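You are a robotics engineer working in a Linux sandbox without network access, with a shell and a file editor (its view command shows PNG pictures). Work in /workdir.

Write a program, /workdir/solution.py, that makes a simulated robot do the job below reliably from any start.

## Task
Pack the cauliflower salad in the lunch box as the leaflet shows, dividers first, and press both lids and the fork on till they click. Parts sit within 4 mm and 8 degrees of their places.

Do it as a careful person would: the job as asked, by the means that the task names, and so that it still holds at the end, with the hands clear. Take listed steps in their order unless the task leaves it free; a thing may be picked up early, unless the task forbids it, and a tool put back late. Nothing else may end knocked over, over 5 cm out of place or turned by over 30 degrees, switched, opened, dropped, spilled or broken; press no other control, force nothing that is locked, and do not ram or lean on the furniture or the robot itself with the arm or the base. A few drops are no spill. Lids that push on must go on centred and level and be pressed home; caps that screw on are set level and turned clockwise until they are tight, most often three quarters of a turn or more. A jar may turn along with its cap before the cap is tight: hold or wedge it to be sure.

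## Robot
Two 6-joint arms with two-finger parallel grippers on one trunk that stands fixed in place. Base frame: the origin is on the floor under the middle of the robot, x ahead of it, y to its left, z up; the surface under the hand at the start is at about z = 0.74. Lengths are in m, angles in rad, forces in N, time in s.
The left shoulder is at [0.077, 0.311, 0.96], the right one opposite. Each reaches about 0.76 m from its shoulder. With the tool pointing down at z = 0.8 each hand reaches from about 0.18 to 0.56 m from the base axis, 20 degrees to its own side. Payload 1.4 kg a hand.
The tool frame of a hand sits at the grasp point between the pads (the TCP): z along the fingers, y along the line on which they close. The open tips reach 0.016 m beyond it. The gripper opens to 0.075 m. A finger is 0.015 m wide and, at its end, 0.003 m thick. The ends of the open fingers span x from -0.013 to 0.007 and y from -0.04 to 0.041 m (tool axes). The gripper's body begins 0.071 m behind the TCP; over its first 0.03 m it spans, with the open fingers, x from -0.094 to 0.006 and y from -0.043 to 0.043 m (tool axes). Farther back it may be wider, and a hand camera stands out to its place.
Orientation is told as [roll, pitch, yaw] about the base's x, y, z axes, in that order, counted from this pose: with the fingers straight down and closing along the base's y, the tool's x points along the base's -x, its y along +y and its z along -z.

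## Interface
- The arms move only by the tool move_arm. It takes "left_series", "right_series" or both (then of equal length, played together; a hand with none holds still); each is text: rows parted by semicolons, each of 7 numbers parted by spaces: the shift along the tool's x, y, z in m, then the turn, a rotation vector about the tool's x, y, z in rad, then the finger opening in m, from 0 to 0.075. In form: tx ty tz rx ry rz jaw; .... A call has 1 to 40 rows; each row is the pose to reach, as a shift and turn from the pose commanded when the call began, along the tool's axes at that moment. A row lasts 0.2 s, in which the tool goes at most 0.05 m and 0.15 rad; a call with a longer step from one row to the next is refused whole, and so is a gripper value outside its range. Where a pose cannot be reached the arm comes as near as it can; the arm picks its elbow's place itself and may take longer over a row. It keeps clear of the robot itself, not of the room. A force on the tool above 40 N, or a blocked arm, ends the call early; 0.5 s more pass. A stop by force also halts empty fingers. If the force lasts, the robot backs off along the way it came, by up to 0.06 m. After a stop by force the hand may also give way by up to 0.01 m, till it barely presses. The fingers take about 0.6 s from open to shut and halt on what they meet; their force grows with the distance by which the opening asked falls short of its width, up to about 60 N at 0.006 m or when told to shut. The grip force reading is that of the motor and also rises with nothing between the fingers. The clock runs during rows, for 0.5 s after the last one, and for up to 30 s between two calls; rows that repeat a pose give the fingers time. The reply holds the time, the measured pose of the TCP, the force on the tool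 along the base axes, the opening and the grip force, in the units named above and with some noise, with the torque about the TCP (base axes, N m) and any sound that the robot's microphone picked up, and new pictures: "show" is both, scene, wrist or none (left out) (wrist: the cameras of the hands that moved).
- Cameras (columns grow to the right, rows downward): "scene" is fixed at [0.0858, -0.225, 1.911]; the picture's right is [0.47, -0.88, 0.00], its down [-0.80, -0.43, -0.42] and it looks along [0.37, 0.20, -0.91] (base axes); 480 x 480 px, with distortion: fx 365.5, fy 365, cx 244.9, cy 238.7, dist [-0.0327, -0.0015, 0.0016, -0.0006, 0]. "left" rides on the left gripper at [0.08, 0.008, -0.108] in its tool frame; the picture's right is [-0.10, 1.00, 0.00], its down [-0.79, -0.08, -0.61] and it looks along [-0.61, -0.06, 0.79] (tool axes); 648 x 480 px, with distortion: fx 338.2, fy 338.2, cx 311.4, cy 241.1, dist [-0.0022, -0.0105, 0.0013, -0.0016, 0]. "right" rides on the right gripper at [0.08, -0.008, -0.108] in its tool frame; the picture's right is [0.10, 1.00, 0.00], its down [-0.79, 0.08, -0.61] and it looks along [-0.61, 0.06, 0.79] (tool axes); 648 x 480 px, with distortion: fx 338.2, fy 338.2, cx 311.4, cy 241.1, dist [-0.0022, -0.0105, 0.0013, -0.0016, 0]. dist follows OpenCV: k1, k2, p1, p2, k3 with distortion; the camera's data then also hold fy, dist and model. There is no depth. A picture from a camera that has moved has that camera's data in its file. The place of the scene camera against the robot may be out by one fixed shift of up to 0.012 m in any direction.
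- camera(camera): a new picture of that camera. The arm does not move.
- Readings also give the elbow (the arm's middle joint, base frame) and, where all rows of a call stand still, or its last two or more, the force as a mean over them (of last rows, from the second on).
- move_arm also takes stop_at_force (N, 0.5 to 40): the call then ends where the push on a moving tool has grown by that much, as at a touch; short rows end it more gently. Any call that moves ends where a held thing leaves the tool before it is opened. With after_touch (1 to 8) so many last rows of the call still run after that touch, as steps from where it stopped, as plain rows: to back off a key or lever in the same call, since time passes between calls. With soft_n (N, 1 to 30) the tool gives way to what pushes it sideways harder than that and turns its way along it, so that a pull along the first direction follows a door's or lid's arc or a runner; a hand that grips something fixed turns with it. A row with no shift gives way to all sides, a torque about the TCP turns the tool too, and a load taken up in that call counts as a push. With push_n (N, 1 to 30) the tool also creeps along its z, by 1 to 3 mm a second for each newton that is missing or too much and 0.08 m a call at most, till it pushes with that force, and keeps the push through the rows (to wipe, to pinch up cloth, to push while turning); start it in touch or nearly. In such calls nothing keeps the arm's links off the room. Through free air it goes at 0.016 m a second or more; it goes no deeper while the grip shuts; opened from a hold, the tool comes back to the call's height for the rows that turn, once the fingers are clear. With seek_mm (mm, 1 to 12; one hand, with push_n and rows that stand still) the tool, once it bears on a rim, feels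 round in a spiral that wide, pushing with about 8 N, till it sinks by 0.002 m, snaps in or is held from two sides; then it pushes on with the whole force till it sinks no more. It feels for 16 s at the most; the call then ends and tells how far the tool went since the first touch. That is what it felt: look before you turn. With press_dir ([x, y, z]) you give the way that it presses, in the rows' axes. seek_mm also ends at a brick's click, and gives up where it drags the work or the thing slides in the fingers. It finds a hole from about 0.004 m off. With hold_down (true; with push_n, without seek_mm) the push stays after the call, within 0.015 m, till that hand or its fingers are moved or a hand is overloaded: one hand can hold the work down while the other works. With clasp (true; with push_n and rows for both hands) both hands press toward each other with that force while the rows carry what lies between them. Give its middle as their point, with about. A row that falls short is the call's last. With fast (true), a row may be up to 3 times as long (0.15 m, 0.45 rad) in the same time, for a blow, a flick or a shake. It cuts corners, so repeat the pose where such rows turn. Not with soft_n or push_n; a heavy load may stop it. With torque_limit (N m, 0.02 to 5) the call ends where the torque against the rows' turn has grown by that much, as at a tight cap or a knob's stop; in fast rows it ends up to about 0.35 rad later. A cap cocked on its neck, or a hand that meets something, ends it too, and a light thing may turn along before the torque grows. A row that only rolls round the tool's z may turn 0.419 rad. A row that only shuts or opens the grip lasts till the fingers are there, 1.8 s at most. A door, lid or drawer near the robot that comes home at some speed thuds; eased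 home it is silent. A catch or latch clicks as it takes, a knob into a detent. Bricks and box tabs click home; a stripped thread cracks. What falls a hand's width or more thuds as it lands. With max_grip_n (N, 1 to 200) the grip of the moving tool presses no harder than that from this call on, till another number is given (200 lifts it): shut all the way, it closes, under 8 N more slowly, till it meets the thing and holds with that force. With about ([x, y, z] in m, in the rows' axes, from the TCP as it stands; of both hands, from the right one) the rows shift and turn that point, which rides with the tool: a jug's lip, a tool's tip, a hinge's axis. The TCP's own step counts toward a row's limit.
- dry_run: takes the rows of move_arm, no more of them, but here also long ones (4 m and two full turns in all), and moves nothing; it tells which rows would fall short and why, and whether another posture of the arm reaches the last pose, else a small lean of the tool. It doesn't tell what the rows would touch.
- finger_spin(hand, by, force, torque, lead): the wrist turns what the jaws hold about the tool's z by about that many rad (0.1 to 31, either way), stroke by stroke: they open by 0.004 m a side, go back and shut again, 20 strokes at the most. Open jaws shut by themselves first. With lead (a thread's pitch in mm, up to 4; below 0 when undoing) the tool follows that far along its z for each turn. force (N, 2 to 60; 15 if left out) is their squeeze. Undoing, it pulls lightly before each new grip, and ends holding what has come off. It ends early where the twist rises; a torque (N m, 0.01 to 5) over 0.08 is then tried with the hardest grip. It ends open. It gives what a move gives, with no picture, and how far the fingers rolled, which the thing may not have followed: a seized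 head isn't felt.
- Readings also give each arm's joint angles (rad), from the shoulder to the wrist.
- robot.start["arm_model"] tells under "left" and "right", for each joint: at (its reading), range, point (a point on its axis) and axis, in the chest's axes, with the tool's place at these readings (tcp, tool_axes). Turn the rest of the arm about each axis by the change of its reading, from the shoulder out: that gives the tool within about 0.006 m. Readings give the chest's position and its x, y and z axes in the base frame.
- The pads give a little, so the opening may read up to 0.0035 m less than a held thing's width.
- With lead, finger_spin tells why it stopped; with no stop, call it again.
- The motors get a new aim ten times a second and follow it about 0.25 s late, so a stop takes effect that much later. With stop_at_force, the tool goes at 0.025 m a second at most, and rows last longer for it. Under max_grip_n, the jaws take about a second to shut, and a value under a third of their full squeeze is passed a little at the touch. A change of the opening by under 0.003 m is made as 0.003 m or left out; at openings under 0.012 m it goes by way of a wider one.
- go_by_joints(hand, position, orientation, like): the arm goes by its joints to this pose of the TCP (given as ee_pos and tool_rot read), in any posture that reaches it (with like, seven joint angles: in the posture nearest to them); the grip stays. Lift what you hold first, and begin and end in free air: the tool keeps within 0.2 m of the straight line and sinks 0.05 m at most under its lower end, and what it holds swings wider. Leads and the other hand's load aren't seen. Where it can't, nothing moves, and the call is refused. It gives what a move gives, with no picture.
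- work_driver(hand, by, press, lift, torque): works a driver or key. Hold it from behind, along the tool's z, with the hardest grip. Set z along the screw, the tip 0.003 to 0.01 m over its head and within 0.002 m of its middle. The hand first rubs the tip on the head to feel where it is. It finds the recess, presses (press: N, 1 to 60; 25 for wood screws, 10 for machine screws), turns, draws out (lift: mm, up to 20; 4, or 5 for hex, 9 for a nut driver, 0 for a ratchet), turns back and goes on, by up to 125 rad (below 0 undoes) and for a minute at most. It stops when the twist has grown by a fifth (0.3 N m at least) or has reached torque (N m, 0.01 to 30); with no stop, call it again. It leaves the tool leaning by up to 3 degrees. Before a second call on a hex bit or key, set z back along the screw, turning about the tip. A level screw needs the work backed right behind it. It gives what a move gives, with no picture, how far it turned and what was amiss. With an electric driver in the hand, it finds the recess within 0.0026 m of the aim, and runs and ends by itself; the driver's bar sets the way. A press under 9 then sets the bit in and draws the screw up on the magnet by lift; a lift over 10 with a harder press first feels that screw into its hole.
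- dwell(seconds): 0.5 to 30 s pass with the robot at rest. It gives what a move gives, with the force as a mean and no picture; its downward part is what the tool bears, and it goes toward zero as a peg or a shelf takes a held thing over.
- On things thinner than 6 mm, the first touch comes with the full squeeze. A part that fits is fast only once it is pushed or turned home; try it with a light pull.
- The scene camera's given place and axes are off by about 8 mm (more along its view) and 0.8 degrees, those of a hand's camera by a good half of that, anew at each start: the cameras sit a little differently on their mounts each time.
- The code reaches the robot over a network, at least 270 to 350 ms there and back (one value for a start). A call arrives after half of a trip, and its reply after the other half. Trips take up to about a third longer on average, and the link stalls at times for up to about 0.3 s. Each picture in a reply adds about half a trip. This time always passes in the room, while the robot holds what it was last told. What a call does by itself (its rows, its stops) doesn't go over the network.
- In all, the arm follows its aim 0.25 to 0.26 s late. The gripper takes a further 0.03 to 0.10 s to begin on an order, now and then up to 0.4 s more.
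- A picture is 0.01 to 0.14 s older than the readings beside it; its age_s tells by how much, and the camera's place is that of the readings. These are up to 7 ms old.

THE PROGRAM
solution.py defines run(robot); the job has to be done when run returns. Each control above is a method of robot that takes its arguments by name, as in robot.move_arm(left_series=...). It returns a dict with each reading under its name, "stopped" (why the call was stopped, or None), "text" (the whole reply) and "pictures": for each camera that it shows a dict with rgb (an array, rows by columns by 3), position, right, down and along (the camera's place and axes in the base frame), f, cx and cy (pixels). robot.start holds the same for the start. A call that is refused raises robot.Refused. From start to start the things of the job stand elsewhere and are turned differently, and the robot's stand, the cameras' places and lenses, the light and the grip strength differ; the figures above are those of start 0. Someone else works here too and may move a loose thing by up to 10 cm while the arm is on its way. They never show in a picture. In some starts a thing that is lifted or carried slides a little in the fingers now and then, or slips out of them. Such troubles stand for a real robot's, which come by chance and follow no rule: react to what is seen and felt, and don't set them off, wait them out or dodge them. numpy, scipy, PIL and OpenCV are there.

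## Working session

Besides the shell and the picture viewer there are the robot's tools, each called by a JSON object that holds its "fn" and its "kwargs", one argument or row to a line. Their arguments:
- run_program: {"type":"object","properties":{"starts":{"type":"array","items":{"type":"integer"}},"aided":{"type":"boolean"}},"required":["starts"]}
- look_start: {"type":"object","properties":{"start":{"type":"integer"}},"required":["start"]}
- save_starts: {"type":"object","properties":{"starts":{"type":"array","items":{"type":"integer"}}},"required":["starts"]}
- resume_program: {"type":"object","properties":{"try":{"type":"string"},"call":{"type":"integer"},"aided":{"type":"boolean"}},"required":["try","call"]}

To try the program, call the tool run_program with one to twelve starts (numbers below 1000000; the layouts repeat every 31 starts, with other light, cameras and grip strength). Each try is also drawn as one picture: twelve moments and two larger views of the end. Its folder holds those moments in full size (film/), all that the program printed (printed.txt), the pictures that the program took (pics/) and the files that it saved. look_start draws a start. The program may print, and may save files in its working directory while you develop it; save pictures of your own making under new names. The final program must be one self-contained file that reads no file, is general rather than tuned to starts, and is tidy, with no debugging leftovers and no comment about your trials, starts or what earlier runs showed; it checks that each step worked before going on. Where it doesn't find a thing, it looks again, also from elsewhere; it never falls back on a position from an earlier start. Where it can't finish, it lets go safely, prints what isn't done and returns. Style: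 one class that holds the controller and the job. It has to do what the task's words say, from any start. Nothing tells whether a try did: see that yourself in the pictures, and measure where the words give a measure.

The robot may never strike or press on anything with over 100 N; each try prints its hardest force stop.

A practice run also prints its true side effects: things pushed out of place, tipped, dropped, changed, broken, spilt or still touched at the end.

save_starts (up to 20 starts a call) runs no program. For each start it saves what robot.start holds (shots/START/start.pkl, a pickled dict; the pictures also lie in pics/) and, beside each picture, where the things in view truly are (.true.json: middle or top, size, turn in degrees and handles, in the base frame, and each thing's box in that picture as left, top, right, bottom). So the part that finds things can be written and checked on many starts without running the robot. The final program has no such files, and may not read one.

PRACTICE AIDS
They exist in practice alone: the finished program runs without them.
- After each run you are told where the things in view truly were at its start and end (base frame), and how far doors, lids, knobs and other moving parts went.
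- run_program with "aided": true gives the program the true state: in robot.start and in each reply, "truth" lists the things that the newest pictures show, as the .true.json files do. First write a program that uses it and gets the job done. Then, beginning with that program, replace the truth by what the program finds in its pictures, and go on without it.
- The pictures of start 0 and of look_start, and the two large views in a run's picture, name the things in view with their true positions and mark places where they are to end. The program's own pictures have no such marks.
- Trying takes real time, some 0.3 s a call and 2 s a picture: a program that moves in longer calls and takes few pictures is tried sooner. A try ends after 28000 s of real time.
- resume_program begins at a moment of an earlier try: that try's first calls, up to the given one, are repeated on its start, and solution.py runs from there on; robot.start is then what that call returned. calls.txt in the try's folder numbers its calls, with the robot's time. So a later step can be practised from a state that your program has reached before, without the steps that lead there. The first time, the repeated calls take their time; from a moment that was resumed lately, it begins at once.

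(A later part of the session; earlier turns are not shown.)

```bash
cd /workdir/dev; cat src/f_plan.py
```

```text
    # ------------------------------------------------------------------------------ planning

    def seat(self, kind, index):
        """The pose that a thing is to have in the end. The pot's lid goes where the pot stands."""
        pose = self.box @ kind.places[index]
        if kind is POT_LID:
            pose[:2, 3] = apply(self.of_kind(POT)[0].pose, POT.height * UP[None])[0, :2]
        return pose

    def appraise(self, arm, tools, jaw, blocks):
        """What it costs to work at each tool pose with this opening; infinite where it cannot be done,
        and more where the work has failed before."""
        room = np.minimum(self.reach(arm, tools), self.reach(arm, raised(tools, HOVER)))
        cost, ok = np.full(room.shape, np.inf), (room > 0) & (np.abs(tools[..., 2, 1]) < 0.9)
        free = np.concatenate([self.clearance(arm, batch, hand_points(jaw), blocks, 0.007)
                               for batch in np.array_split(tools[ok], 1 + ok.sum() // 1000)])
        slant = np.arccos(np.clip(-tools[ok][:, 2, 2], -1, 1))
        cost[ok] = (np.where(free > -0.001, ((0.007 - free) / 0.004) ** 2, np.inf) + ramp(room[ok], 0.2, 0)
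                    + 1.5 * np.maximum(slant - 0.35, 0)
                    + 4 * ramp(slant, 0.55, 0.95) * self.in_box(tools[ok][:, :3, 3]))
        for tool in self.shunned:
            alike = ramp((tools[..., :3, :3] * tool[:3, :3]).sum((-1, -2)), 2.4, 2.9)
            cost += alike * (length(tools[..., :3, 3] - tool[:3, 3]) < 0.015)
        return cost

    def best_of(self, costs):
        """The arm and the choice that cost least, from a row of costs for each arm; no arm if nothing can be done."""
        side, best = np.unravel_index(np.argmin(costs), np.shape(costs))
        return self.arms[side] if np.isfinite(costs[side][best]) else None, best

    def cheapest(self, arm, thing, pose, grips, give=NO_SLACK, shove=NO_SLACK):
        """For each grip the least cost of having a thing at a pose, and the shove, turn and slack that
        give it. A steep slack is only for a thing that was taken lying at least as steep."""
        turns = frame(about(2, np.array(thing.kind.turns)))
        variants = (shove.poses[:, None, None] @ turns[:, None] @ give.poses).reshape(-1, 4, 4)
        extra = (shove.cost[:, None] + np.tile(give.cost, len(turns))).reshape(-1, 1)
        extra = np.where(variants[:, 2, 2:3] < np.minimum(0.6, -grips[:, 2, 2] - 0.05), np.inf, extra)
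        blocks = thickened(self.obstacles(thing), apply(pose, UP[None] * thing.kind.height / 2)[0])
        cost = self.appraise(arm, (pose @ variants)[:, None] @ grips, thing.kind.width + 0.004, blocks) + extra
        return cost.min(0), variants[cost.argmin(0)]

    def leeway(self, thing, index):
        """How the fingers may move a thing that is hard to get at as they take it: they roll the fork,
        and in the box they shove food toward its place."""
        boxed = self.in_box(middle_of(thing))
        if thing.kind is FORK:
            return either(NO_SLACK, FORK.slacks[0], 0.0 if boxed else 1.0)
        if index is None or not boxed:
            return NO_SLACK
        way = unit((self.seat(thing.kind, index)[:3, 3] - middle_of(thing)) * (1, 1, 0)) @ thing.pose[:3, :3]
        return Record(poses=frame(pos=np.outer(thing.kind.shoves, way)), cost=500 * np.array(thing.kind.shoves))

    def askew(self, thing):
        """Whether a thing may tumble as it is set down: it has fallen over, or it is a floret at the wall,
        which may lean more than it seems to."""
        return has_fallen(thing) or thing.kind is FLORET and self.at_wall(thing)

    def spots(self, thing, count, reserved=()):
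        """Free and level places on the table for a thing, each with the risk, from 0 to 1, that it tumbles
        over the front edge or against something. First come those that both arms reach best, and last
        those that are risky or where the work has failed before."""
        low, high = self.board[:2, 3] + TABLE_LOW + 0.015, self.board[:2, 3] + TABLE_HIGH - 0.015
        yaws = np.arange(4) * np.pi / 2 if len(thing.kind.turns) <= 2 else [0]
        x, y, yaw = grid(np.arange(low[0], high[0], 0.02), np.arange(-0.4, 0.4, 0.02), yaws).T
        poses = frame(about(2, yaw), np.c_[x, y, 0 * x + TABLE + 0.01])
        points = apply(poses, thing.kind.edges * (1, 1, 0))
        height, step = self.ground(points)
        blocks = [block for block in self.obstacles(thing) if block.half[2] > BOARD.half[2] or block.half[0] < 0.1]
        blocks += [solid(self.box, BOX_SIZE), *reserved, *carried(self.board, thing.kind.decoys)]
        room = nearest(points, blocks, 0.05).min(1)
        usable = (self.inland(points).min(1) > 0.015) & (room > 0.012)
        usable &= (np.ptp(height, axis=1) == 0) & (step.min(1) > 0.006)
        poses[:, 2, 3] = height[:, 0]
        rank = np.max([length(poses[:, :3, 3] - shoulder) for shoulder in SHOULDER.values()], 0) - 2 * room
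        cramped = ramp(np.minimum(room, step.min(1)), 0.05, 0.01)
        risk = self.askew(thing) * np.maximum(ramp(x - low[0], 0.115, 0.015), 0.7 * cramped)
        rank += 0.3 * risk
        for tool in self.shunned:
            rank += 0.1 * (length(poses[:, :2, 3] - tool[:2, 3]) < 0.045)
        chosen = []
        for i in np.nonzero(usable)[0][np.argsort(rank[usable])]:
            if all(np.hypot(x[i] - x[j], y[i] - y[j]) > 0.05 or yaw[i] != yaw[j] for j in chosen):
                chosen.append(i)
            if len(chosen) == count * len(yaws):
                break
        return zip(poses[chosen], risk[chosen])

    def grips(self, thing):
        """The ways to grip a thing as it lies. Food at the wall leaves the hand only a narrow range of leans
        between the wall and the board, and the fingertips may have to stop a little short. A floret there
        is taken by its head as if it stood upright, however it lies."""
        kind, walled = thing.kind, self.at_wall(thing)
        if walled and kind is FLORET:
            thing.pose = level(*apply(thing.pose, 0.02 * UP[None])[0] - 0.02 * UP)
        lying = kind.fallen_holds or kind.holds
        ways = lying if has_fallen(thing) else kind.holds
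        if not walled:
            return ways
        # The thing is round, so its frame can be spun till the usual grips shut along the wall as these do.
        usual, along = lying.poses[0, :2, 1], self.board[:3, 1] @ thing.pose[:3, :2]
        thing.pose = thing.pose @ level(0, 0, 0, np.arctan2(*along[::-1]) - np.arctan2(*usual[::-1]))
        lean, roll, short = grid(np.arange(0.76, 0.95, 0.02), (0, -0.1, -0.2), (0.002, 0.004, 0.006, 0.008)).T
        aims = frame(self.board[:3, :3] @ about(0, roll) @ attitude(0, lean), apply(thing.pose, 0.022 * UP[None]))
        poses = inverse(thing.pose) @ aims @ frame(pos=-PAD - np.outer(short, UP))
        cost = np.where(np.abs(poses[:, 2, 1]) < 0.45, 1 + (short / 0.003) ** 2 - roll, np.inf)
        return either(ways, Record(poses=poses, cost=cost))

    def plan(self, thing, index, reserved=()):
        """The cheapest first leg toward a place in the box: straight there, or to a spot on the table
        from which either hand takes the thing anew. It is always to a spot if no place is given, and
        for a floret at the wall. Reserved zones stay free. None if there is no way."""
        relay = index is None or thing.kind is FLORET and self.at_wall(thing)
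        kind, ways = thing.kind, self.grips(thing)
        grips, own = ways.poses, ways.cost
        takes = [self.cheapest(arm, thing, thing.pose, grips, shove=self.leeway(thing, index)) for arm in self.arms]
        leaves = [0 * own if index is None else
                  self.cheapest(arm, thing, self.seat(kind, index), grips, kind.slacks[index])[0] for arm in self.arms]

        def legs(spot, ends, rest):
            for arm, (take, turns), end in zip(self.arms, takes, ends):
                i = np.argmin(own + take + end)
                yield Record(arm=arm, hold=grips[i], turn=turns[i], spot=spot, cost=own[i] + take[i] + end[i] + rest)

        best = min(legs(None, leaves, np.inf if relay else 0), key=lambda leg: leg.cost)
        least = RELAY + min((own + take).min() for take, _ in takes) + min((own + leave).min() for leave in leaves)
        for spot, risk in self.spots(thing, 8, reserved) if kind is not DIVIDER else ():
            if best.cost > least + 0.1:
                there = [self.cheapest(arm, thing, spot, grips, kind.table_slack)[0] for arm in self.arms]
                rest = min((own + self.cheapest(arm, thing, spot, grips)[0] + leave).min()
                           for arm, leave in zip(self.arms, leaves)) + RELAY + 4 * risk
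                best = min(best, *legs(spot, there, rest), key=lambda leg: leg.cost)
        return best if np.isfinite(best.cost) else None

    def opening(self, thing, tool, width):
        """The opening that leaves the fingers as clear of the thing as of all that they open toward."""
        jaws = np.minimum(width + np.arange(0.004, 0.025, 0.001), OPEN)
        blocks = thickened(self.obstacles(thing), tool[:3, 3])
        points = apply(tool, np.array([hand_points(jaw) for jaw in jaws]))
        gaps = np.minimum(points[..., 2] - TABLE, nearest(points, blocks, 0.05))
        nearing = gaps < gaps[0] - 0.04 * (jaws - jaws[0])[:, None]
        return jaws[np.argmax(np.minimum((jaws - width) / 2, np.where(nearing, gaps, np.inf).min(1)))]

    # ------------------------------------------------------------------------------ taking and leaving

    def line_up(self, arm, goal, entry, lever):
        """Sinks to the entry height over a pose of the tool, a little aside if that is clearer of the
        rims on the way. Tells whether it got there."""
        asides = frame(pos=grid(*[np.linspace(-0.004, 0.004, 5)] * 2, [0]))
        ways = asides[:, None] @ self.above(arm, goal, np.linspace(entry, max(entry, 0.04), 5))
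        room = self.clearance(arm, ways, self.bulk(arm), thickened(self.obstacles(arm.held), goal[:3, 3]), 0.008)
        aside = asides[np.argmin(((0.008 - room) ** 2).sum(1) + 0.5 * length(asides[:, :3, 3]) ** 2)]
        for height in [height for height in (0.058, 0.035) if height > entry + 0.005] + [entry]:
            stage = aside @ self.above(arm, goal, height)
            self.creep(arm, stage, lever)
        if self.held_up(arm, stage) and self.creep(arm, stage, lever) and self.held_up(arm, stage):
            return False
        self.settle(arm, self.above(arm, goal, entry), lever)
        return True

    def lower(self, arm, goal, heights, lever):
        """Sinks through these heights over a pose unless it is held up. Tells how far above the pose the tool ends."""
        for stage in self.above(arm, goal, heights):
            self.creep(arm, stage, lever, free=False)
            if length(offset(self.tool(arm), stage)[:3]) > 0.0025:
                self.creep(arm, stage, lever, free=False)
            if self.tool(arm)[2, 3] > stage[2, 3] + 0.006:
                break
        return self.tool(arm)[2, 3] - goal[2, 3]

    def pick(self, thing, leg):
        """Takes a thing up as planned. Tells whether it is in the hand."""
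        arm, kind = leg.arm, thing.kind
        planned = thing.pose @ leg.turn @ leg.hold
        if not self.travel(arm, self.above(arm, planned, HOVER)):
            return False
        view = self.look(arm)
        if self.in_box(middle_of(thing)):
            self.follow_box(view)
        thing.sure = self.confirm(thing, [view])
        goal = thing.pose @ leg.turn @ leg.hold
        if not thing.sure or length(offset(goal, planned)[:3]) > 0.012 or self.reach(arm, goal) < -0.015:
            return False
        jaw = self.opening(thing, goal, kind.width)
        self.set_jaw(arm, jaw)
        down = self.line_up(arm, goal, 0.02, 0.04) and self.lower(arm, goal, (0.01, 0), 0.04) < 0.005
        if down:
            self.set_jaw(arm, 0, max_grip_n=kind.squeeze)
        narrower = 0.006 if kind is not FLORET else 0.02 if self.at_wall(thing) else 0.01
        if not down or not -narrower < arm.width - kind.width < 0.006:
            self.set_jaw(arm, jaw)
            self.rise(arm)
            thing.sure = False
            return False
        # The fingers centre the thing between them and turn it square to them.
        meant, thing.pose = inverse(leg.hold), thing.pose @ leg.turn
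        miss = offset(inverse(self.tool(arm)) @ thing.pose, meant) * (1, 0, 1, 0, 1, 0)
        arm.held, arm.grip = thing, inverse(moved(meant, miss))
        foot = thing.pose[:3, 3]
        if kind is DIVIDER and not self.in_box(foot) and foot[2] > self.ground(foot)[0] + 0.002:
            self.room = self.room + carried(thing.pose, [RACK])
        self.rise(arm)
        return arm.held is not None

    def check_grip(self, arm, view):
        """Corrects where the held thing sits in the fingers. If it has swung round between them,
        that counts as a slip."""
        thing, tool, best = arm.held, self.tool(arm), None
        for slide, swing in [(0, 0), *thing.kind.slips]:
            guess = tool @ frame(about(1, swing), PAD + (slide, 0, 0)) @ frame(pos=-PAD) @ inverse(arm.grip)
            spread = [0.003, 0.0007, 0.003, 0.005, 0.03, 0.005]
            found = fit([view], guess, thing.kind.held_parts, spread, (20, 12, 6, 4), axes=tool[:3, :3])
            found.score = found.share * float(ramp(found.seen, 0.1, 0.3)) - 0.15 * bool(swing) - 4 * abs(slide)
            best = found if best is None or found.score > best.score else best
        self.last_grip = best
        if best.score > 0.25:
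            arm.slipped |= length(offset(best.pose @ arm.grip, tool)[3:]) > 0.15
            arm.grip = inverse(best.pose) @ tool
        thing.pose = tool @ inverse(arm.grip)

    def put(self, arm, spot, index):
        """Sets the held thing down on a spot, or else at its place. Tells whether it did."""
        thing, kind, doubt = arm.held, arm.held.kind, True
        for _ in range(4):
            target, give = (self.seat(kind, index), kind.slacks[index]) if spot is None else (spot, kind.table_slack)
            cost, (variant,) = self.cheapest(arm, thing, target, arm.grip[None], give)
            planned = target @ variant @ arm.grip
            there = np.isfinite(cost[0]) and self.travel(arm, raised(planned, HOVER))
            if not np.isfinite(cost[0]) or not arm.held:
                return False
            if not there:
                self.shunned.append(planned)
                continue
            view = self.look(arm)
            self.check_grip(arm, view)
            if spot is None:
                if not self.follow_box(view) and doubt:
                    doubt = False
                    self.recover_box(self.other(arm))
                    if not arm.held:
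                        return False
                    continue
                target = self.seat(kind, index)
            if length(offset(target @ variant @ arm.grip, planned) * (1, 1, 1, 0.1, 0.1, 0.1)) < 0.012:
                return self.set_down(arm, target, variant, index if spot is None else None)
        return False

    def waiting_pose(self, arm, goal):
        """Where the tool waits over a goal: for a divider, on the shoulder's arc through the gate."""
        if arm.held.kind is not DIVIDER:
            return raised(goal, arm.held.kind.descent[0])
        q = self.joints(arm, raised(goal, GATE))
        if np.isfinite(q).all():
            q[1] += np.clip(self.tool(arm)[2, 3] - goal[2, 3] - GATE, 0.01, 0.022) / jacobian(arm.side, q)[2, 1]
        return true_tool(arm.side, arm.errors, q if np.isfinite(q).all() else arm.q)

    def aim_over(self, arm, index, variant, lever, recheck):
        """Lines the held thing up over its place by sight."""
        thing, kind = arm.held, arm.held.kind
        for _ in range(3):
            view = self.look(arm)
            if recheck:
                self.check_grip(arm, view)
            seen, wanted = self.follow_box(view), self.waiting_pose(arm, self.seat(kind, index) @ variant @ arm.grip)
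            miss = length((apply(thing.pose, kind.edges) - apply(wanted @ inverse(arm.grip), kind.edges))[:, :2]).mean()
            if miss < 0.001 or not self.settle(arm, wanted, lever) or not seen or arm.slipped:
                break

    def slot_in(self, arm, goal, heights, lever):
        """Like lower, for a divider. Joints that start off together stick and slip unevenly, so the
        shoulder alone takes it through the gate."""
        self.swing(arm, goal[2, 3] + GATE - 0.013 - self.tool(arm)[2, 3])
        short = self.tool(arm)[2, 3] - goal[2, 3]
        return short if short > GATE - 0.004 else self.lower(arm, goal, heights, lever)

    def set_down(self, arm, target, variant, index):
        """Lowers the held thing and lets it go. If it is held up over its place, it is lifted and offered anew."""
        thing, kind = arm.held, arm.held.kind
        lever = length(apply(inverse(arm.grip), kind.edges)).max()
        nudges, slotted = kind.nudges if index is not None else [(0, 0)], kind is DIVIDER and index is not None
        for tries, nudge in enumerate(nudges):
            pose = shift(*nudge, 0 if index is None else kind.rest) @ variant
            goal = target @ pose @ arm.grip
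            if tries:
                tool = self.tool(arm)
                self.creep(arm, raised(tool, goal[2, 3] + kind.descent[0] + 0.003 - tool[2, 3]), lever, free=False)
            elif not self.line_up(arm, goal, kind.descent[0], lever):
                break
            if not arm.slipped and index is not None:
                self.aim_over(arm, index, pose, lever, tries > 0 or slotted)
                target = self.seat(kind, index)
                goal = target @ pose @ arm.grip
            short = 1 if arm.slipped else (self.slot_in if slotted else self.lower)(arm, goal, kind.descent[1:], lever)
            if index is not None and not self.clicked and short < 0.011 and (short > 0.003 or kind.free):
                self.settle(arm, goal, lever, free=False)
                short = self.tool(arm)[2, 3] - goal[2, 3]
            home = short < (0.003 if kind.press and tries < len(nudges) - 1 else 0.005)
            if kind is FORK and index is not None:      # it would roll over on the lip of its clip
                home &= abs((self.tool(arm) - goal)[:3, 3] @ target[:3, 1]) < 0.002
            if home and kind is POT_LID and index is not None and not arm.slipped and not self.clicked:
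                self.check_grip(arm, self.look(arm))
                home = length((self.tool(arm) - goal)[:2, 3]) < 0.005
            if arm.slipped:
                break
            if home or self.clicked:
                self.release(arm)
                thing.pose = target @ level(0, 0, 0, yaw_of(variant))
                return True
            if slotted and tries and short < GATE - 0.012:      # it is askew in the fingers, and jams
                break
        self.shunned.append(goal)
        self.rise(arm, max(target[2, 3] + HOVER - thing.pose[2, 3], 0.03) if arm.held else HOVER)
        return False

    def release(self, arm):
        """Opens the fingers, wider if the thing is tilted and needs room to right itself, and lifts them."""
        thing, tool, arm.held = arm.held, self.tool(arm), None
        width = max(arm.width + 0.001, thing.kind.width - 0.001)
        swing = 1.5 * thing.kind.height * abs(thing.pose[:2, 2] @ tool[:2, 1])
        self.set_jaw(arm, self.opening(thing, tool, width + swing))
        if arm.width < arm.jaw - 0.001:     # the fingers are wedged between walls, and would lift the box
            self.set_jaw(arm, (width + arm.width) / 2)
        self.rise(arm, plumb=abs(tool[2, 1]) < 0.3)

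    def straighten(self, arm):
        """Sets the held divider square in the fingers: they hold it lightly and stand it on the table.
        As one end may hang low, it goes there high above all else."""
        thing, lever = arm.held, 0.1
        self.rise(arm, 0.04)
        for spot, _ in self.spots(thing, 20) if arm.held else ():
            cost, (variant,) = self.cheapest(arm, thing, spot, arm.grip[None])
            goal, down = spot @ variant @ arm.grip, False
            if np.isfinite(cost[0]) and self.travel(arm, raised(goal, HOVER + 0.04), 0.045):
                down = self.lower(arm, goal, (0.07, 0.04, 0.02, 0), lever) < 0.035 and arm.held
                if down:
                    self.set_jaw(arm, 0, max_grip_n=4)
                    self.settle(arm, raised(goal, -0.003), lever, free=False)
                    self.set_jaw(arm, 0, max_grip_n=DIVIDER.squeeze)
                    arm.grip = inverse(level(*thing.pose[:2, 3], spot[2, 3], yaw_of(thing.pose))) @ self.tool(arm)
                self.rise(arm, HOVER + 0.02)
            if down or not arm.held:
                return

    def set_aside(self, arm):
        """Leaves the held thing on a free spot of the table."""
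        thing = arm.held
        for spot, _ in self.spots(thing, 20):
            if not arm.held or self.put(arm, spot, None):
                break
        thing.sure = False

    def let_go(self, arm):
        """Frees the hand: on a free spot if there is one, else on whatever is below it."""
        self.set_aside(arm)
        if arm.held:
            start = self.tool(arm)
            path = line(start, raised(start, TABLE - arm.held.pose[2, 3]), step=0.005)
            self.drive(arm, path[np.logical_and.accumulate(self.reach(arm, path) > -0.02)], stop_at_force=12)
        if arm.held:
            self.release(arm)

    def side_strokes(self, thing, index):
        """Paths on which the backs of the shut fingers push a thing toward its place, and their cost."""
        way, gap = PUSHES[:, :3, 1], (self.seat(thing.kind, index) - thing.pose)[:3, 3] * (1, 1, 0)
        along = way @ gap
        side, miss = np.sign(along), length(gap - along[:, None] * way)
        stops = np.array([-0.004 * side, 0.4 * along, along, -0.001 * side]) - side * (thing.kind.width / 2 + 0.005)
        return frame(pos=top_of(thing) + stops[..., None] * way) @ PUSHES, np.where(miss < 0.0025, 1000 * miss, np.inf)

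    def top_strokes(self, thing, index):
        """Paths on which a fingertip on top of a thing draws it into the open, or in the box toward its place
        if it could not be taken there either, and their cost. One that may roll is touched behind its top."""
        middle, ways = middle_of(thing), ring(0.028, 0)[::5] @ self.box[:3, :3].T
        room = np.minimum(nearest(middle + ways, self.obstacles(thing), 0.05), self.inland(middle + ways) - 0.02)
        way, rolls, pose = ways[room.argmax()], thing.kind is FLORET or has_fallen(thing), thing.pose
        thing.pose = frame(pos=0.7 * way) @ pose
        helps = not self.in_box(middle) or room.max() > 0.015 and (rolls or self.plan(thing, index))
        thing.pose = pose
        if not helps:
            gap = (self.seat(thing.kind, index) - pose)[:3, 3] * (1, 1, 0)
            way = gap + 0.006 * unit(gap)       # the soft arm loses that much of a stroke
        touches = top_of(thing) + np.outer((-0.007,) if rolls else (0, 0.01, -0.01), unit(way))
        paths = frame(pos=np.array([touches, touches + (1 + 0.25 * rolls) * way]))[:, :, None] @ PUSHES
        cost = 2 * (1 - np.abs(PUSHES[:, :3, 1] @ unit(way))) + 100 * length(touches - touches[0])[:, None]
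        return paths.reshape(2, -1, 4, 4), np.inf if rolls and not helps else cost.ravel()

    def slide(self, thing, index, strokes):
        """Slides a thing along on the best of these strokes. Tells whether there was one."""
        paths, extra = strokes(thing, index)
        blocks = thickened(self.obstacles(thing), middle_of(thing))
        arm, best = self.best_of([2 * self.appraise(arm, paths, 0, blocks).max(0) + extra for arm in self.arms])
        if not arm or not self.travel(arm, raised(paths[0, best], HOVER)):
            return False
        self.set_jaw(arm, 0)
        view = self.look(arm)
        if (not self.in_box(middle_of(thing)) or self.follow_box(view)) and self.confirm(thing, [view]):
            start, *stops = strokes(thing, index)[0][:, best]
            if self.line_up(arm, start, 0.02, 0.04) and self.lower(arm, start, (0.01, 0), 0.04) < 0.018:
                for stop in stops:
                    self.creep(arm, stop, 0.04, free=False)
                thing.pose = frame(pos=(self.tool(arm) - start)[:3, 3] * (1, 1, 0)) @ thing.pose
            self.rise(arm)
        thing.sure, thing.tries = False, thing.tries + 1
        return True

    def pull_box(self, way):
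        """Draws the empty box so far toward the robot by the inside of its near wall. Tells how far it came."""
        jaw, hooks = 0.05, frame(attitude(0, LEANS[6:]), (-0.05, 0, 0.04))
        arm, best = self.best_of([self.appraise(arm, self.box @ hooks, jaw, self.obstacles()) for arm in self.arms])
        if not arm or not self.travel(arm, raised(self.box @ hooks[best], HOVER)):
            return 0.0
        self.set_jaw(arm, jaw)
        if not self.follow_box(self.look(arm)):
            self.recover_box(arm)
            return 0.0
        before, start = self.box, self.box @ hooks[best]
        if self.line_up(arm, start, 0.02, 0.04) and self.lower(arm, start, (0,), 0.04) < 0.005:
            self.move_box(before @ shift(x=-way))
            self.drive(arm, line(start, self.box @ shift(x=-0.018) @ hooks[best], step=0.005))
        self.rise(arm)
        self.recover_box(arm)
        return max(before[0, 3] - self.box[0, 3], 0.0)

    def press(self, thing):
        """Presses on a thing with the fingertips, harder and harder, till it clicks."""
        jaw, point = thing.kind.press
        heading, lean = grid((0, np.pi) if jaw else ROUND, np.arange(-0.2, 0.92, 0.05)).T
        tips = np.c_[np.where(lean > 0, 0.007, -0.005), 0 * lean, 0.016 + 0 * lean]
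        holds = frame(attitude(heading, lean), point) @ frame(pos=-tips)
        costs = []
        for arm in self.arms:
            tools = thing.pose @ holds
            room = np.minimum(self.reach(arm, tools), self.reach(arm, raised(tools, HOVER)))
            free = self.clearance(arm, tools, hand_points(jaw), self.obstacles(thing), 0.01)
            cost = ramp(room, 0.4, 0) + np.abs(lean - 0.1) - 50 * free
            costs.append(np.where((room > 0.05) & (free > 0), cost, np.inf))
        arm, best = self.best_of(costs)
        if not arm or not self.travel(arm, raised(thing.pose @ holds[best], HOVER)):
            return
        self.set_jaw(arm, jaw)
        view = self.look(arm)
        self.follow_box(view)
        if not self.confirm(thing, [view], 0.03) or self.misplacement(thing, thing.place) > 1.2:
            return
        goal = raised(level(*thing.pose[:3, 3], yaw_of(thing.pose)) @ holds[best], -0.002)
        self.line_up(arm, goal, 0.012, 0.03)
        self.lower(arm, goal, (0,), 0.03)
        tip = apply(forward(arm.side, arm.q), tips[best][None])[0]
        rest, per_newton = arm.aim, -jacobian(arm.side, arm.q, tip)[2] / JOINT_STIFFNESS
        for force in range(4, 40, 3):
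            stopped = self.play(arm, [rest + force * per_newton] * 3, jaw)
            self.last_force = force
            if stopped or self.clicked or arm.force[2] > 33:
                break
        if not stopped:
            self.play(arm, [rest + force * per_newton / 2, rest, rest], jaw)
        self.rise(arm)
```

```bash
cd /workdir/dev; cat src/c_things.py; cat sol_nook.py; cat sol_job.py
```

```text
# ---------------------------------------------------------------------------------- the things

def ring(radius, z, x=0.0, y=0.0):
    around = np.linspace(0, 2 * np.pi, 40, endpoint=False)
    return np.c_[x + radius * np.cos(around), y + radius * np.sin(around), z + 0 * around]


def rounded(size, corner, z, inset=0.0):
    """A level rectangle with rounded corners."""
    arcs = ring(corner - inset, z)
    arcs[:, :2] += np.sign(arcs[:, :2] + 1e-9) * (np.array(size[:2]) / 2 - corner)
    return arcs


def lathe(*profile):
    """Corners of a round body from pairs of radius and height in mm."""
    return np.vstack([ring(radius / 1000, z / 1000) for radius, z in profile])


def prism(*layers):
    """Corners of a body that is mirrored in y, from lists of x, half width and z in mm."""
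    return np.vstack([grid(xs, [-half, half], zs) for xs, half, zs in layers]) / 1000


def cylinder(diameter, height, foot=0.0):
    return solid(shift(z=foot), (diameter, diameter, height), diameter / 2)


def face(name, height, x, y=None):
    """The patch of colour by which a thing is first found: a disc, or a strip if it has two sizes."""
    return Record(colour=name, height=height, size=(x, y or x), corner=0.0 if y else x / 2)


BOX_SIZE = (0.162, 0.236, 0.05)
BOX_WALL = 0.003
BOX_FLOOR = 0.004
BOX_SHELL = part(np.vstack([rounded(BOX_SIZE, 0.0074, z, inset) for z, inset in
                            ((0.001, 0.0025), (0.003, 0.001), (0.048, 0), (0.0493, 0.0005), (0.05, 0.0018))]),
                 "teal", 0.005, above=0.006)
BOX_WALLS = [solid(shift(x=s * (BOX_SIZE[0] - BOX_WALL) / 2), (BOX_WALL, *BOX_SIZE[1:])) for s in (1, -1)] + \
            [solid(shift(y=s * (BOX_SIZE[1] - BOX_WALL) / 2), (BOX_SIZE[0], BOX_WALL, BOX_SIZE[2])) for s in (1, -1)]
FAR_RING, NEAR_RING = (0.0386, -0.0811), (-0.0391, -0.0811)
BOX_RINGS = [part(np.vstack([ring(0.0244, z, *middle) for z in (0.005, 0.0117)]),
                  "not teal", 0.005, above=0.011, behind=BOX_WALLS)
             for middle in (FAR_RING, NEAR_RING)]
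BOX_SOCKETS = [solid(shift(*middle), (0.0488, 0.0488, 0.0117), 0.0244) for middle in (FAR_RING, NEAR_RING)]
SLOTS = (0.01125, -0.04575)
BOX_RIBS = [solid(shift(x, y), (0.006, 0.009, 0.044)) for x in (0.075, -0.075) for y in SLOTS]
GATE = 0.043        # a divider this far above its place is between the box's rim and the tops of the ribs
PLATE = prism(([-77.5, 77.5], 1.5, [2, 42]), ([-75.5, 75.5], 0.9, [0, 44]))
PLATE_BODY = solid(np.eye(4), (0.155, 0.003, 0.044))
FILLED_SLOTS = [part(PLATE + (0, y, BOX_FLOOR), "white", 0.005, above=0.007, weight=0.35, behind=BOX_WALLS + BOX_RIBS)
                for y in SLOTS]

# The workstation, from the middle of its cutting board.
BOARD = solid(np.eye(4), (0.232, 0.232, 0.008))
BOARD_TOP = part(prism(([-116, 116], 116, [7.5])), "white", 0.005)
BOARD_FACE = face("white", 0.008, 0.21, 0.21)
TABLE_LOW, TABLE_HIGH = np.array([-0.256, -0.9]), np.array([0.142, 0.224])
LEAFLET = solid(frame(about(1, 0.17), (0.054, -0.338, 0)) @ shift(x=0.05), (0.1, 0.428, 0.305))
WALL = solid(shift(0.201, 0, -0.1), (0.1, 3.0, 1.5))
ROBOT_BODY = [solid(shift(0.045, 0, 0.77), (0.26, 0.86, 0.092)), solid(shift(0.01, 0, 0.86), (0.2, 0.76, 1.0))]

PAD = np.array([-0.0015, 0.0, 0.008])       # where the fingers bear on a thing, in the tool frame
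LEANS = np.arange(-0.39, 0.92, 0.13)
ROUND = np.arange(24) * np.pi / 12


def rolled(height, *angles):
    """Poses of a thing of this height that is rolled about its middle."""
    return shift(z=height / 2) @ frame(about(0, np.array(angles, float))) @ shift(z=-height / 2)


def toppled(tilt, height, middle):
    """Poses of a round thing that has fallen over; a point on its axis, at middle, then lies at this height."""
    return frame(about(2, ROUND[::3]) @ about(1, tilt), height * UP) @ shift(z=-middle)


def holds(height, headings=(0.0,), leans=LEANS, rolls=(0.0,), offsets=(0.0,), sides=rolled(0, 0)):
    """Ways to grip a thing from these sides, as poses of the tool in the thing's frame, and their cost.
    Fingers that lean far aim a little short and low."""
    along, heading, lean, roll = grid(offsets, headings, leans, rolls).T
    rot = attitude(heading, lean, roll)
    aim = np.c_[along - 0.004 * ramp(lean, 0.65, 0.9), 0 * along, height - 0.009 * ramp(lean, 1.15, 1.55)]
    return Record(poses=(sides[:, None] @ frame(rot, aim - rot @ PAD)).reshape(-1, 4, 4),
                  cost=np.tile(np.abs(roll) + 20 * np.abs(along - offsets[0]), len(sides)))


def slack(radius, rolls=(0.0,), pitches=(0.0,), drops=(0.0,)):
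    """Poses from which a flat-bottomed thing comes down on its place when it is let go, and their cost."""
    roll, pitch, drop = grid(rolls, pitches, drops).T
    edge = frame(pos=radius * unit(np.c_[pitch, -roll, 0 * roll]))
    tilt = frame(about(1, pitch) @ about(0, roll))
    return Record(poses=frame(pos=np.outer(drop, UP)) @ edge @ tilt @ inverse(edge),
                  cost=4 * np.hypot(roll, pitch) + 10 * (np.hypot(roll, pitch) > 1) + 90 * drop)


def either(first, second, surcharge=0.0):
    return Record(poses=np.vstack([first.poses, second.poses]), cost=np.r_[first.cost, second.cost + surcharge])


NO_SLACK = slack(0)
# Poses of the shut fingers for a push, from the top of a thing.
PUSHES = holds(-0.003, np.radians(range(0, 360, 5)), np.arange(-0.39, 0.92, 0.04)).poses


def kind(name, parts, bodies, places, **more):
    """What the program knows of one kind of thing.

    parts, held_parts: its outline, standing and in the fingers
    bodies, screens: the solids that keep the hand off, and that hide what is behind it
    places: x, y, z and yaw in the box's frame
    free: whether it stands at its place with nothing to guide or hold it
    spills: whether it has to be kept level
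    face, inside: its first sign in the pictures, and points with the colour that they show
    decoys: solids, from the board, in which other things look like it
    turns: the yaws at which it looks the same
    falls: the poses in which it may lie when it has fallen over
    width, squeeze, holds, fallen_holds: how it is gripped
    slips: how far it may have slid and swung between the fingers
    shoves: how far the fingers may move it as they take it in the box
    slacks, table_slack: how it may be let go at each place, and on the table
    rest: how far above its place it is let go
    descent: the heights above that through which it sinks, from the one at which it is lined up
    nudges: the shifts with which it is offered, one for each try
    press: the opening and the point at which it is pressed home
    """
    outer = np.vstack([piece.corners for piece in parts])
    edges = outer[::3]
    if len(outer) <= 60:
        edges = np.vstack([np.linspace(a, b, 6) for a in outer[::2] for b in outer[1::3]])
    usual = dict(held_parts=parts, screens=bodies, free=False, spills=False, turns=ROUND, falls=(), fallen_holds=None,
                 shoves=(0.0,), slacks=[NO_SLACK] * len(places), table_slack=NO_SLACK, rest=0.0, descent=(0.012, 0),
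                 nudges=np.zeros((2, 2)), press=None, slips=(), decoys=[LEAFLET])
    return Record(name=name, parts=parts, bodies=bodies, places=[level(*place) for place in places], edges=edges,
                  height=outer[:, 2].max(), **{**usual, **more})


FORK_HANDLE, FORK_HEAD = solid(shift(x=-0.0205), (0.1, 0.014, 0.012)), solid(shift(x=0.051), (0.04, 0.022, 0.003))
LID_CLIP = solid(shift(z=0.012), (0.025, 0.06, 0.017))
LID_FRAME = [solid(shift(x=s * 0.082), (0.014, 0.252, 0.012)) for s in (1, -1)] + \
            [solid(shift(y=s * 0.119), (0.178, 0.014, 0.012)) for s in (1, -1)]
RACK = solid(shift(z=-0.005), (0.09, 0.05, 0.018))

DIVIDER = kind(
    "divider",
    [part(PLATE, "white", 0.004, above=0.016, weight=0.4)],
    [PLATE_BODY], [(0, y, BOX_FLOOR) for y in SLOTS],
    held_parts=[part(PLATE, "white", 0.004, weight=0.4)] +
               [part(prism(([x], 0.8, [z])), "white", 0.0008, behind=[PLATE_BODY])
                for x, z in grid((-77.5, 77.5), (2, 42))],
    face=face("white", 0.042, 0.14, 0.004), inside=[spot(prism((range(-70, 71, 10), 0, [25, 35])), "white")],
    decoys=[LEAFLET, solid(np.eye(4), (0.26, 0.26, 0.1))], turns=(0, np.pi),
    width=0.003, squeeze=60, holds=holds(0.032, offsets=(-0.014, -0.028, -0.042)), slips=grid((0.0025, -0.0025), [0]),
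    descent=(0.057, 0.015, 0), nudges=np.array([(0, 0), (-1, -0.7), (-1, 0.7)]) / 1000)
FLORET = kind(
    "floret",
    [part(lathe((16.8, 17), (18.8, 19.3), (19.5, 23), (18.4, 26.2), (11, 32), (7, 33.3)),
          "cream", weight=0.15, rough=0.001)],
    [cylinder(0.04, 0.028)], [(x, y, BOX_FLOOR) for x in (0.051, -0.051, 0) for y in (0.08925, 0.03925)],
    face=face("cream", 0.024, 0.028),
    inside=[spot(lathe((6, 24), (12, 22)), "cream"),
            spot(lathe((7, 2), (8, 6)), "stalk", -0.4, 0.6, behind=[cylinder(0.038, 0.011, foot=0.015)])],
    width=0.04, squeeze=5,
    holds=either(holds(0.022, rolls=(0, -0.1, 0.1, -0.2, 0.2, -0.45, 0.45)),
                 holds(0.024, leans=(0.845, 0.88), rolls=(0.33, -0.33), offsets=(-0.002,)), 1.0),
    fallen_holds=holds(0.022, (np.pi / 2,), (0.0,), (0, -0.2, 0.2, -0.45, 0.45),
                       sides=rolled(0.044, *np.linspace(-2, 2, 31))),
    slacks=[either(slack(0.01, drops=(0, 0.005)), slack(0.01, (0.14, -0.14), drops=(0, 0.004)), 5.0)] * 6,
    shoves=(0, 0.002, 0.004, 0.006, 0.009), table_slack=slack(0.01, rolls=(0, 1.1, -1.1)),
    free=True, rest=0.0015, falls=toppled(1.13, 0.0195, 0.02))
CUCUMBER = kind(
    "cucumber chunk",
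    [part(lathe((20.3, 24)), "pale green", weight=0.25),
     part(lathe((20.3, 0.5), (20.3, 24)), "cucumber", 0.004, weight=0.15)],
    [cylinder(0.041, 0.024)], [(x, -0.0172, BOX_FLOOR) for x in (0.051, -0.051, 0)],
    face=face("cucumber", 0.024, 0.028),
    inside=[spot(lathe((5, 24), (14, 24)), "pale green", 0.05, 0.3, behind=[cylinder(0.042, 0.026)]),
            spot(lathe((20, 8), (20, 16)), "dark green", 0.05, 0.3, behind=[cylinder(0.042, 0.024)])],
    width=0.041, squeeze=6, holds=holds(0.022, leans=np.arange(-0.39, 1.6, 0.065)),
    slacks=[slack(0.02, rolls, drops=(0, 0.006, 0.012, 0.018)) for rolls in [(0, -0.1, 0.1, -0.19, 0.19)] * 2 + [(0,)]],
    table_slack=slack(0.02, pitches=(0, 0.2, 0.4, 0.6, 0.8)),
    free=True, rest=0.0015, falls=toppled(np.pi / 2, 0.0205, 0.0144))
CORN_CUP = kind(
    "corn cup",
    [part(lathe((19.4, 0.5), (26.8, 37.5), (26.3, 38.5)), "yellow", weight=0.25)],
    [cylinder(0.053, 0.038)], [(*NEAR_RING, BOX_FLOOR)],
    face=face("yellow", 0.034, 0.04), inside=[spot(lathe((8, 34), (18, 34)), "yellow")],
    width=0.053, squeeze=6, holds=holds(0.037, leans=LEANS[2:]), spills=True)
POT = kind(
    "dressing pot",
    [part(lathe((20, 0.5), (22.4, 20), (22.4, 36.5)), "pot", above=0.012, weight=0.25)],
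    [cylinder(0.045, 0.037)], [(*FAR_RING, BOX_FLOOR)],
    face=face("pale green", 0.035, 0.028),
    inside=[spot(lathe((12, 35)), "pale green", 0.05, 0.3), spot(lathe((22, 25)), "pot")],
    width=0.045, squeeze=6, holds=holds(0.033, leans=LEANS[2:]), spills=True)
POT_LID = kind(
    "dressing pot lid",
    [part(lathe((25.8, 0.3), (25.8, 11), (24.8, 12)), "green", weight=0.3)],
    [cylinder(0.052, 0.012)], [(*FAR_RING, 0.032)],
    face=face("green", 0.012, 0.04), inside=[spot(lathe((8, 12), (20, 12)), "green")],
    width=0.052, squeeze=8, holds=holds(0.0135, leans=np.arange(-0.39, 1.35, 0.13), sides=rolled(0.012, 0, np.pi)),
    table_slack=slack(0.026, pitches=(0, 0.2, -0.2, 0.4, -0.4, 1.15, -1.15), drops=(0, 0.025, 0.035, 0.045)),
    slips=grid([0], (-0.2, -0.4, 0.4)),     # with its wall in shadow it looks as if it had swung by 0.2
    descent=(0.013, 0), press=(0.0, (0, 0, 0.012)),
    nudges=np.array([(0, 0), (2.5, 0), (-2.5, 0), (0, 2.5), (0, -2.5), (0, 0)]) / 1000)
BOX_LID = kind(
    "lunch box lid",
    [part(prism(([-85, 85], 122, [0.3, 11.5])), "teal", 0.005, weight=0.5),
     part(prism(([-12.5, 12.5], 30, [13, 26.5]), ([-11, 11], 30, [29])), "teal", weight=0.3)],
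    [solid(np.eye(4), (0.17, 0.244, 0.012)), LID_CLIP], [(0, 0, 0.041)], screens=LID_FRAME + [LID_CLIP],
    face=face("teal", 0.022, 0.018, 0.05), inside=[spot(grid([-0.008, 0, 0.008], [-0.02, 0, 0.02], [0.025]), "teal")],
    width=0.06, squeeze=30, holds=holds(0.026), turns=(0, np.pi), rest=0.001, press=(OPEN, (0, 0, 0.012)))
FORK = kind(
    "fork",
    [part(prism(([-70.5, 29.5], 7, [0, 11.7])), "orange", weight=0.3, behind=[FORK_HEAD]),
     part(prism(([29.5], 7, [0, 2.5]), ([41], 11.5, [0, 2.5]), ([70.5], 10.5, [0, 2])),
          "orange", weight=0.3, behind=[FORK_HANDLE])],
    [FORK_HANDLE, FORK_HEAD], [(0, -0.0057, 0.065, -np.pi / 2)],
    face=face("orange", 0.006, 0.13, 0.01), inside=[spot(prism((range(-65, 30, 6), 2, [8])), "orange")],
    falls=np.vstack([level(0, 0, 0, turn) @ rolled(0.0117, 0.45, -0.45, np.pi / 2, -np.pi / 2, np.pi)
                     for turn in (0, np.pi)]),
    width=0.014, squeeze=20, turns=(0,),
    holds=holds(0.0135, headings=(0, np.pi), offsets=(-0.055,), sides=rolled(0.0117, *ROUND[::6])),
    slacks=[either(slack(0.007, rolls=(0, -0.07, 0.07, -0.14, 0.14, -0.21, 0.21)), slack(0.007, (-0.3, 0.3)), 3.5)],
    table_slack=either(slack(0.007, rolls=(0, 0.5, -0.5, 0.68, -0.68, np.pi), drops=(0, 0.004, 0.008, 0.012)),
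                       slack((0.07, 0.007, 0), rolls=(0, 0.5, -0.5), pitches=(1.3,), drops=(0.006,))),
    rest=0.001, descent=(0.01, 0), nudges=np.zeros((4, 2)), press=(0.0, (-0.006, 0, 0.012)))

SHUT_BOX = [Record(**{**vars(piece), "corners": apply(BOX_LID.places[0], piece.corners)}) for piece in BOX_LID.parts]
STEPS = (DIVIDER, FLORET, CUCUMBER, CORN_CUP, POT, POT_LID, BOX_LID, FORK)


def middle_of(thing):
    return apply(thing.pose, UP[None] * thing.kind.height / 2)[0]


def has_fallen(thing):
    return tilt_of(thing.pose) > 0.5


def zone_of(thing, radius):
    """The upright column of this radius around a thing."""
    return carried(shift(*middle_of(thing)[:2]), [cylinder(2 * radius, 2.0)])[0]


def within(zone, things):
    """The things that reach into a zone, the deepest first."""
    gaps = [distance(apply(thing.pose, thing.kind.edges), zone).min() for thing in things]
    return [things[i] for i in np.argsort(gaps) if gaps[i] < 0]


def top_of(thing):
    """The point over the middle of a thing's outline, at its greatest height."""
    points = apply(thing.pose, thing.kind.edges)
    return np.r_[points[:, :2].mean(0), points[:, 2].max()]

import sys; sys.path.insert(0,'/workdir/dev')
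from devrun import *
class T(only(FORK)):
    """Practice only: draws things over the table and sets the cups aside."""
    def pack(s,kind):
        if kind is not FORK: return
        s.save()
        for k in (FORK,POT_LID,CUCUMBER,FLORET):
            t=min(s.of_kind(k),key=lambda t:t.pose[0,3])
            if not t.sure: s.study(t)
            s.say('FROM',k.name,middle_of(t).round(3));s.slide(t,0,s.top_strokes);s.say('MEANT',middle_of(t).round(3));s.study(t);s.say('NOW',middle_of(t).round(3))
        t=min(s.of_kind(FLORET),key=lambda t:length(middle_of(t)-middle_of(s.of_kind(CORN_CUP)[0])));t.tries=6
        for _ in range(2): s.free_on_table(t,0)
def run(robot): hushed(robot,T(Rec(robot)))
import sys; sys.path.insert(0,'/workdir/dev')
from devrun import *
def run(robot): hushed(robot)
```

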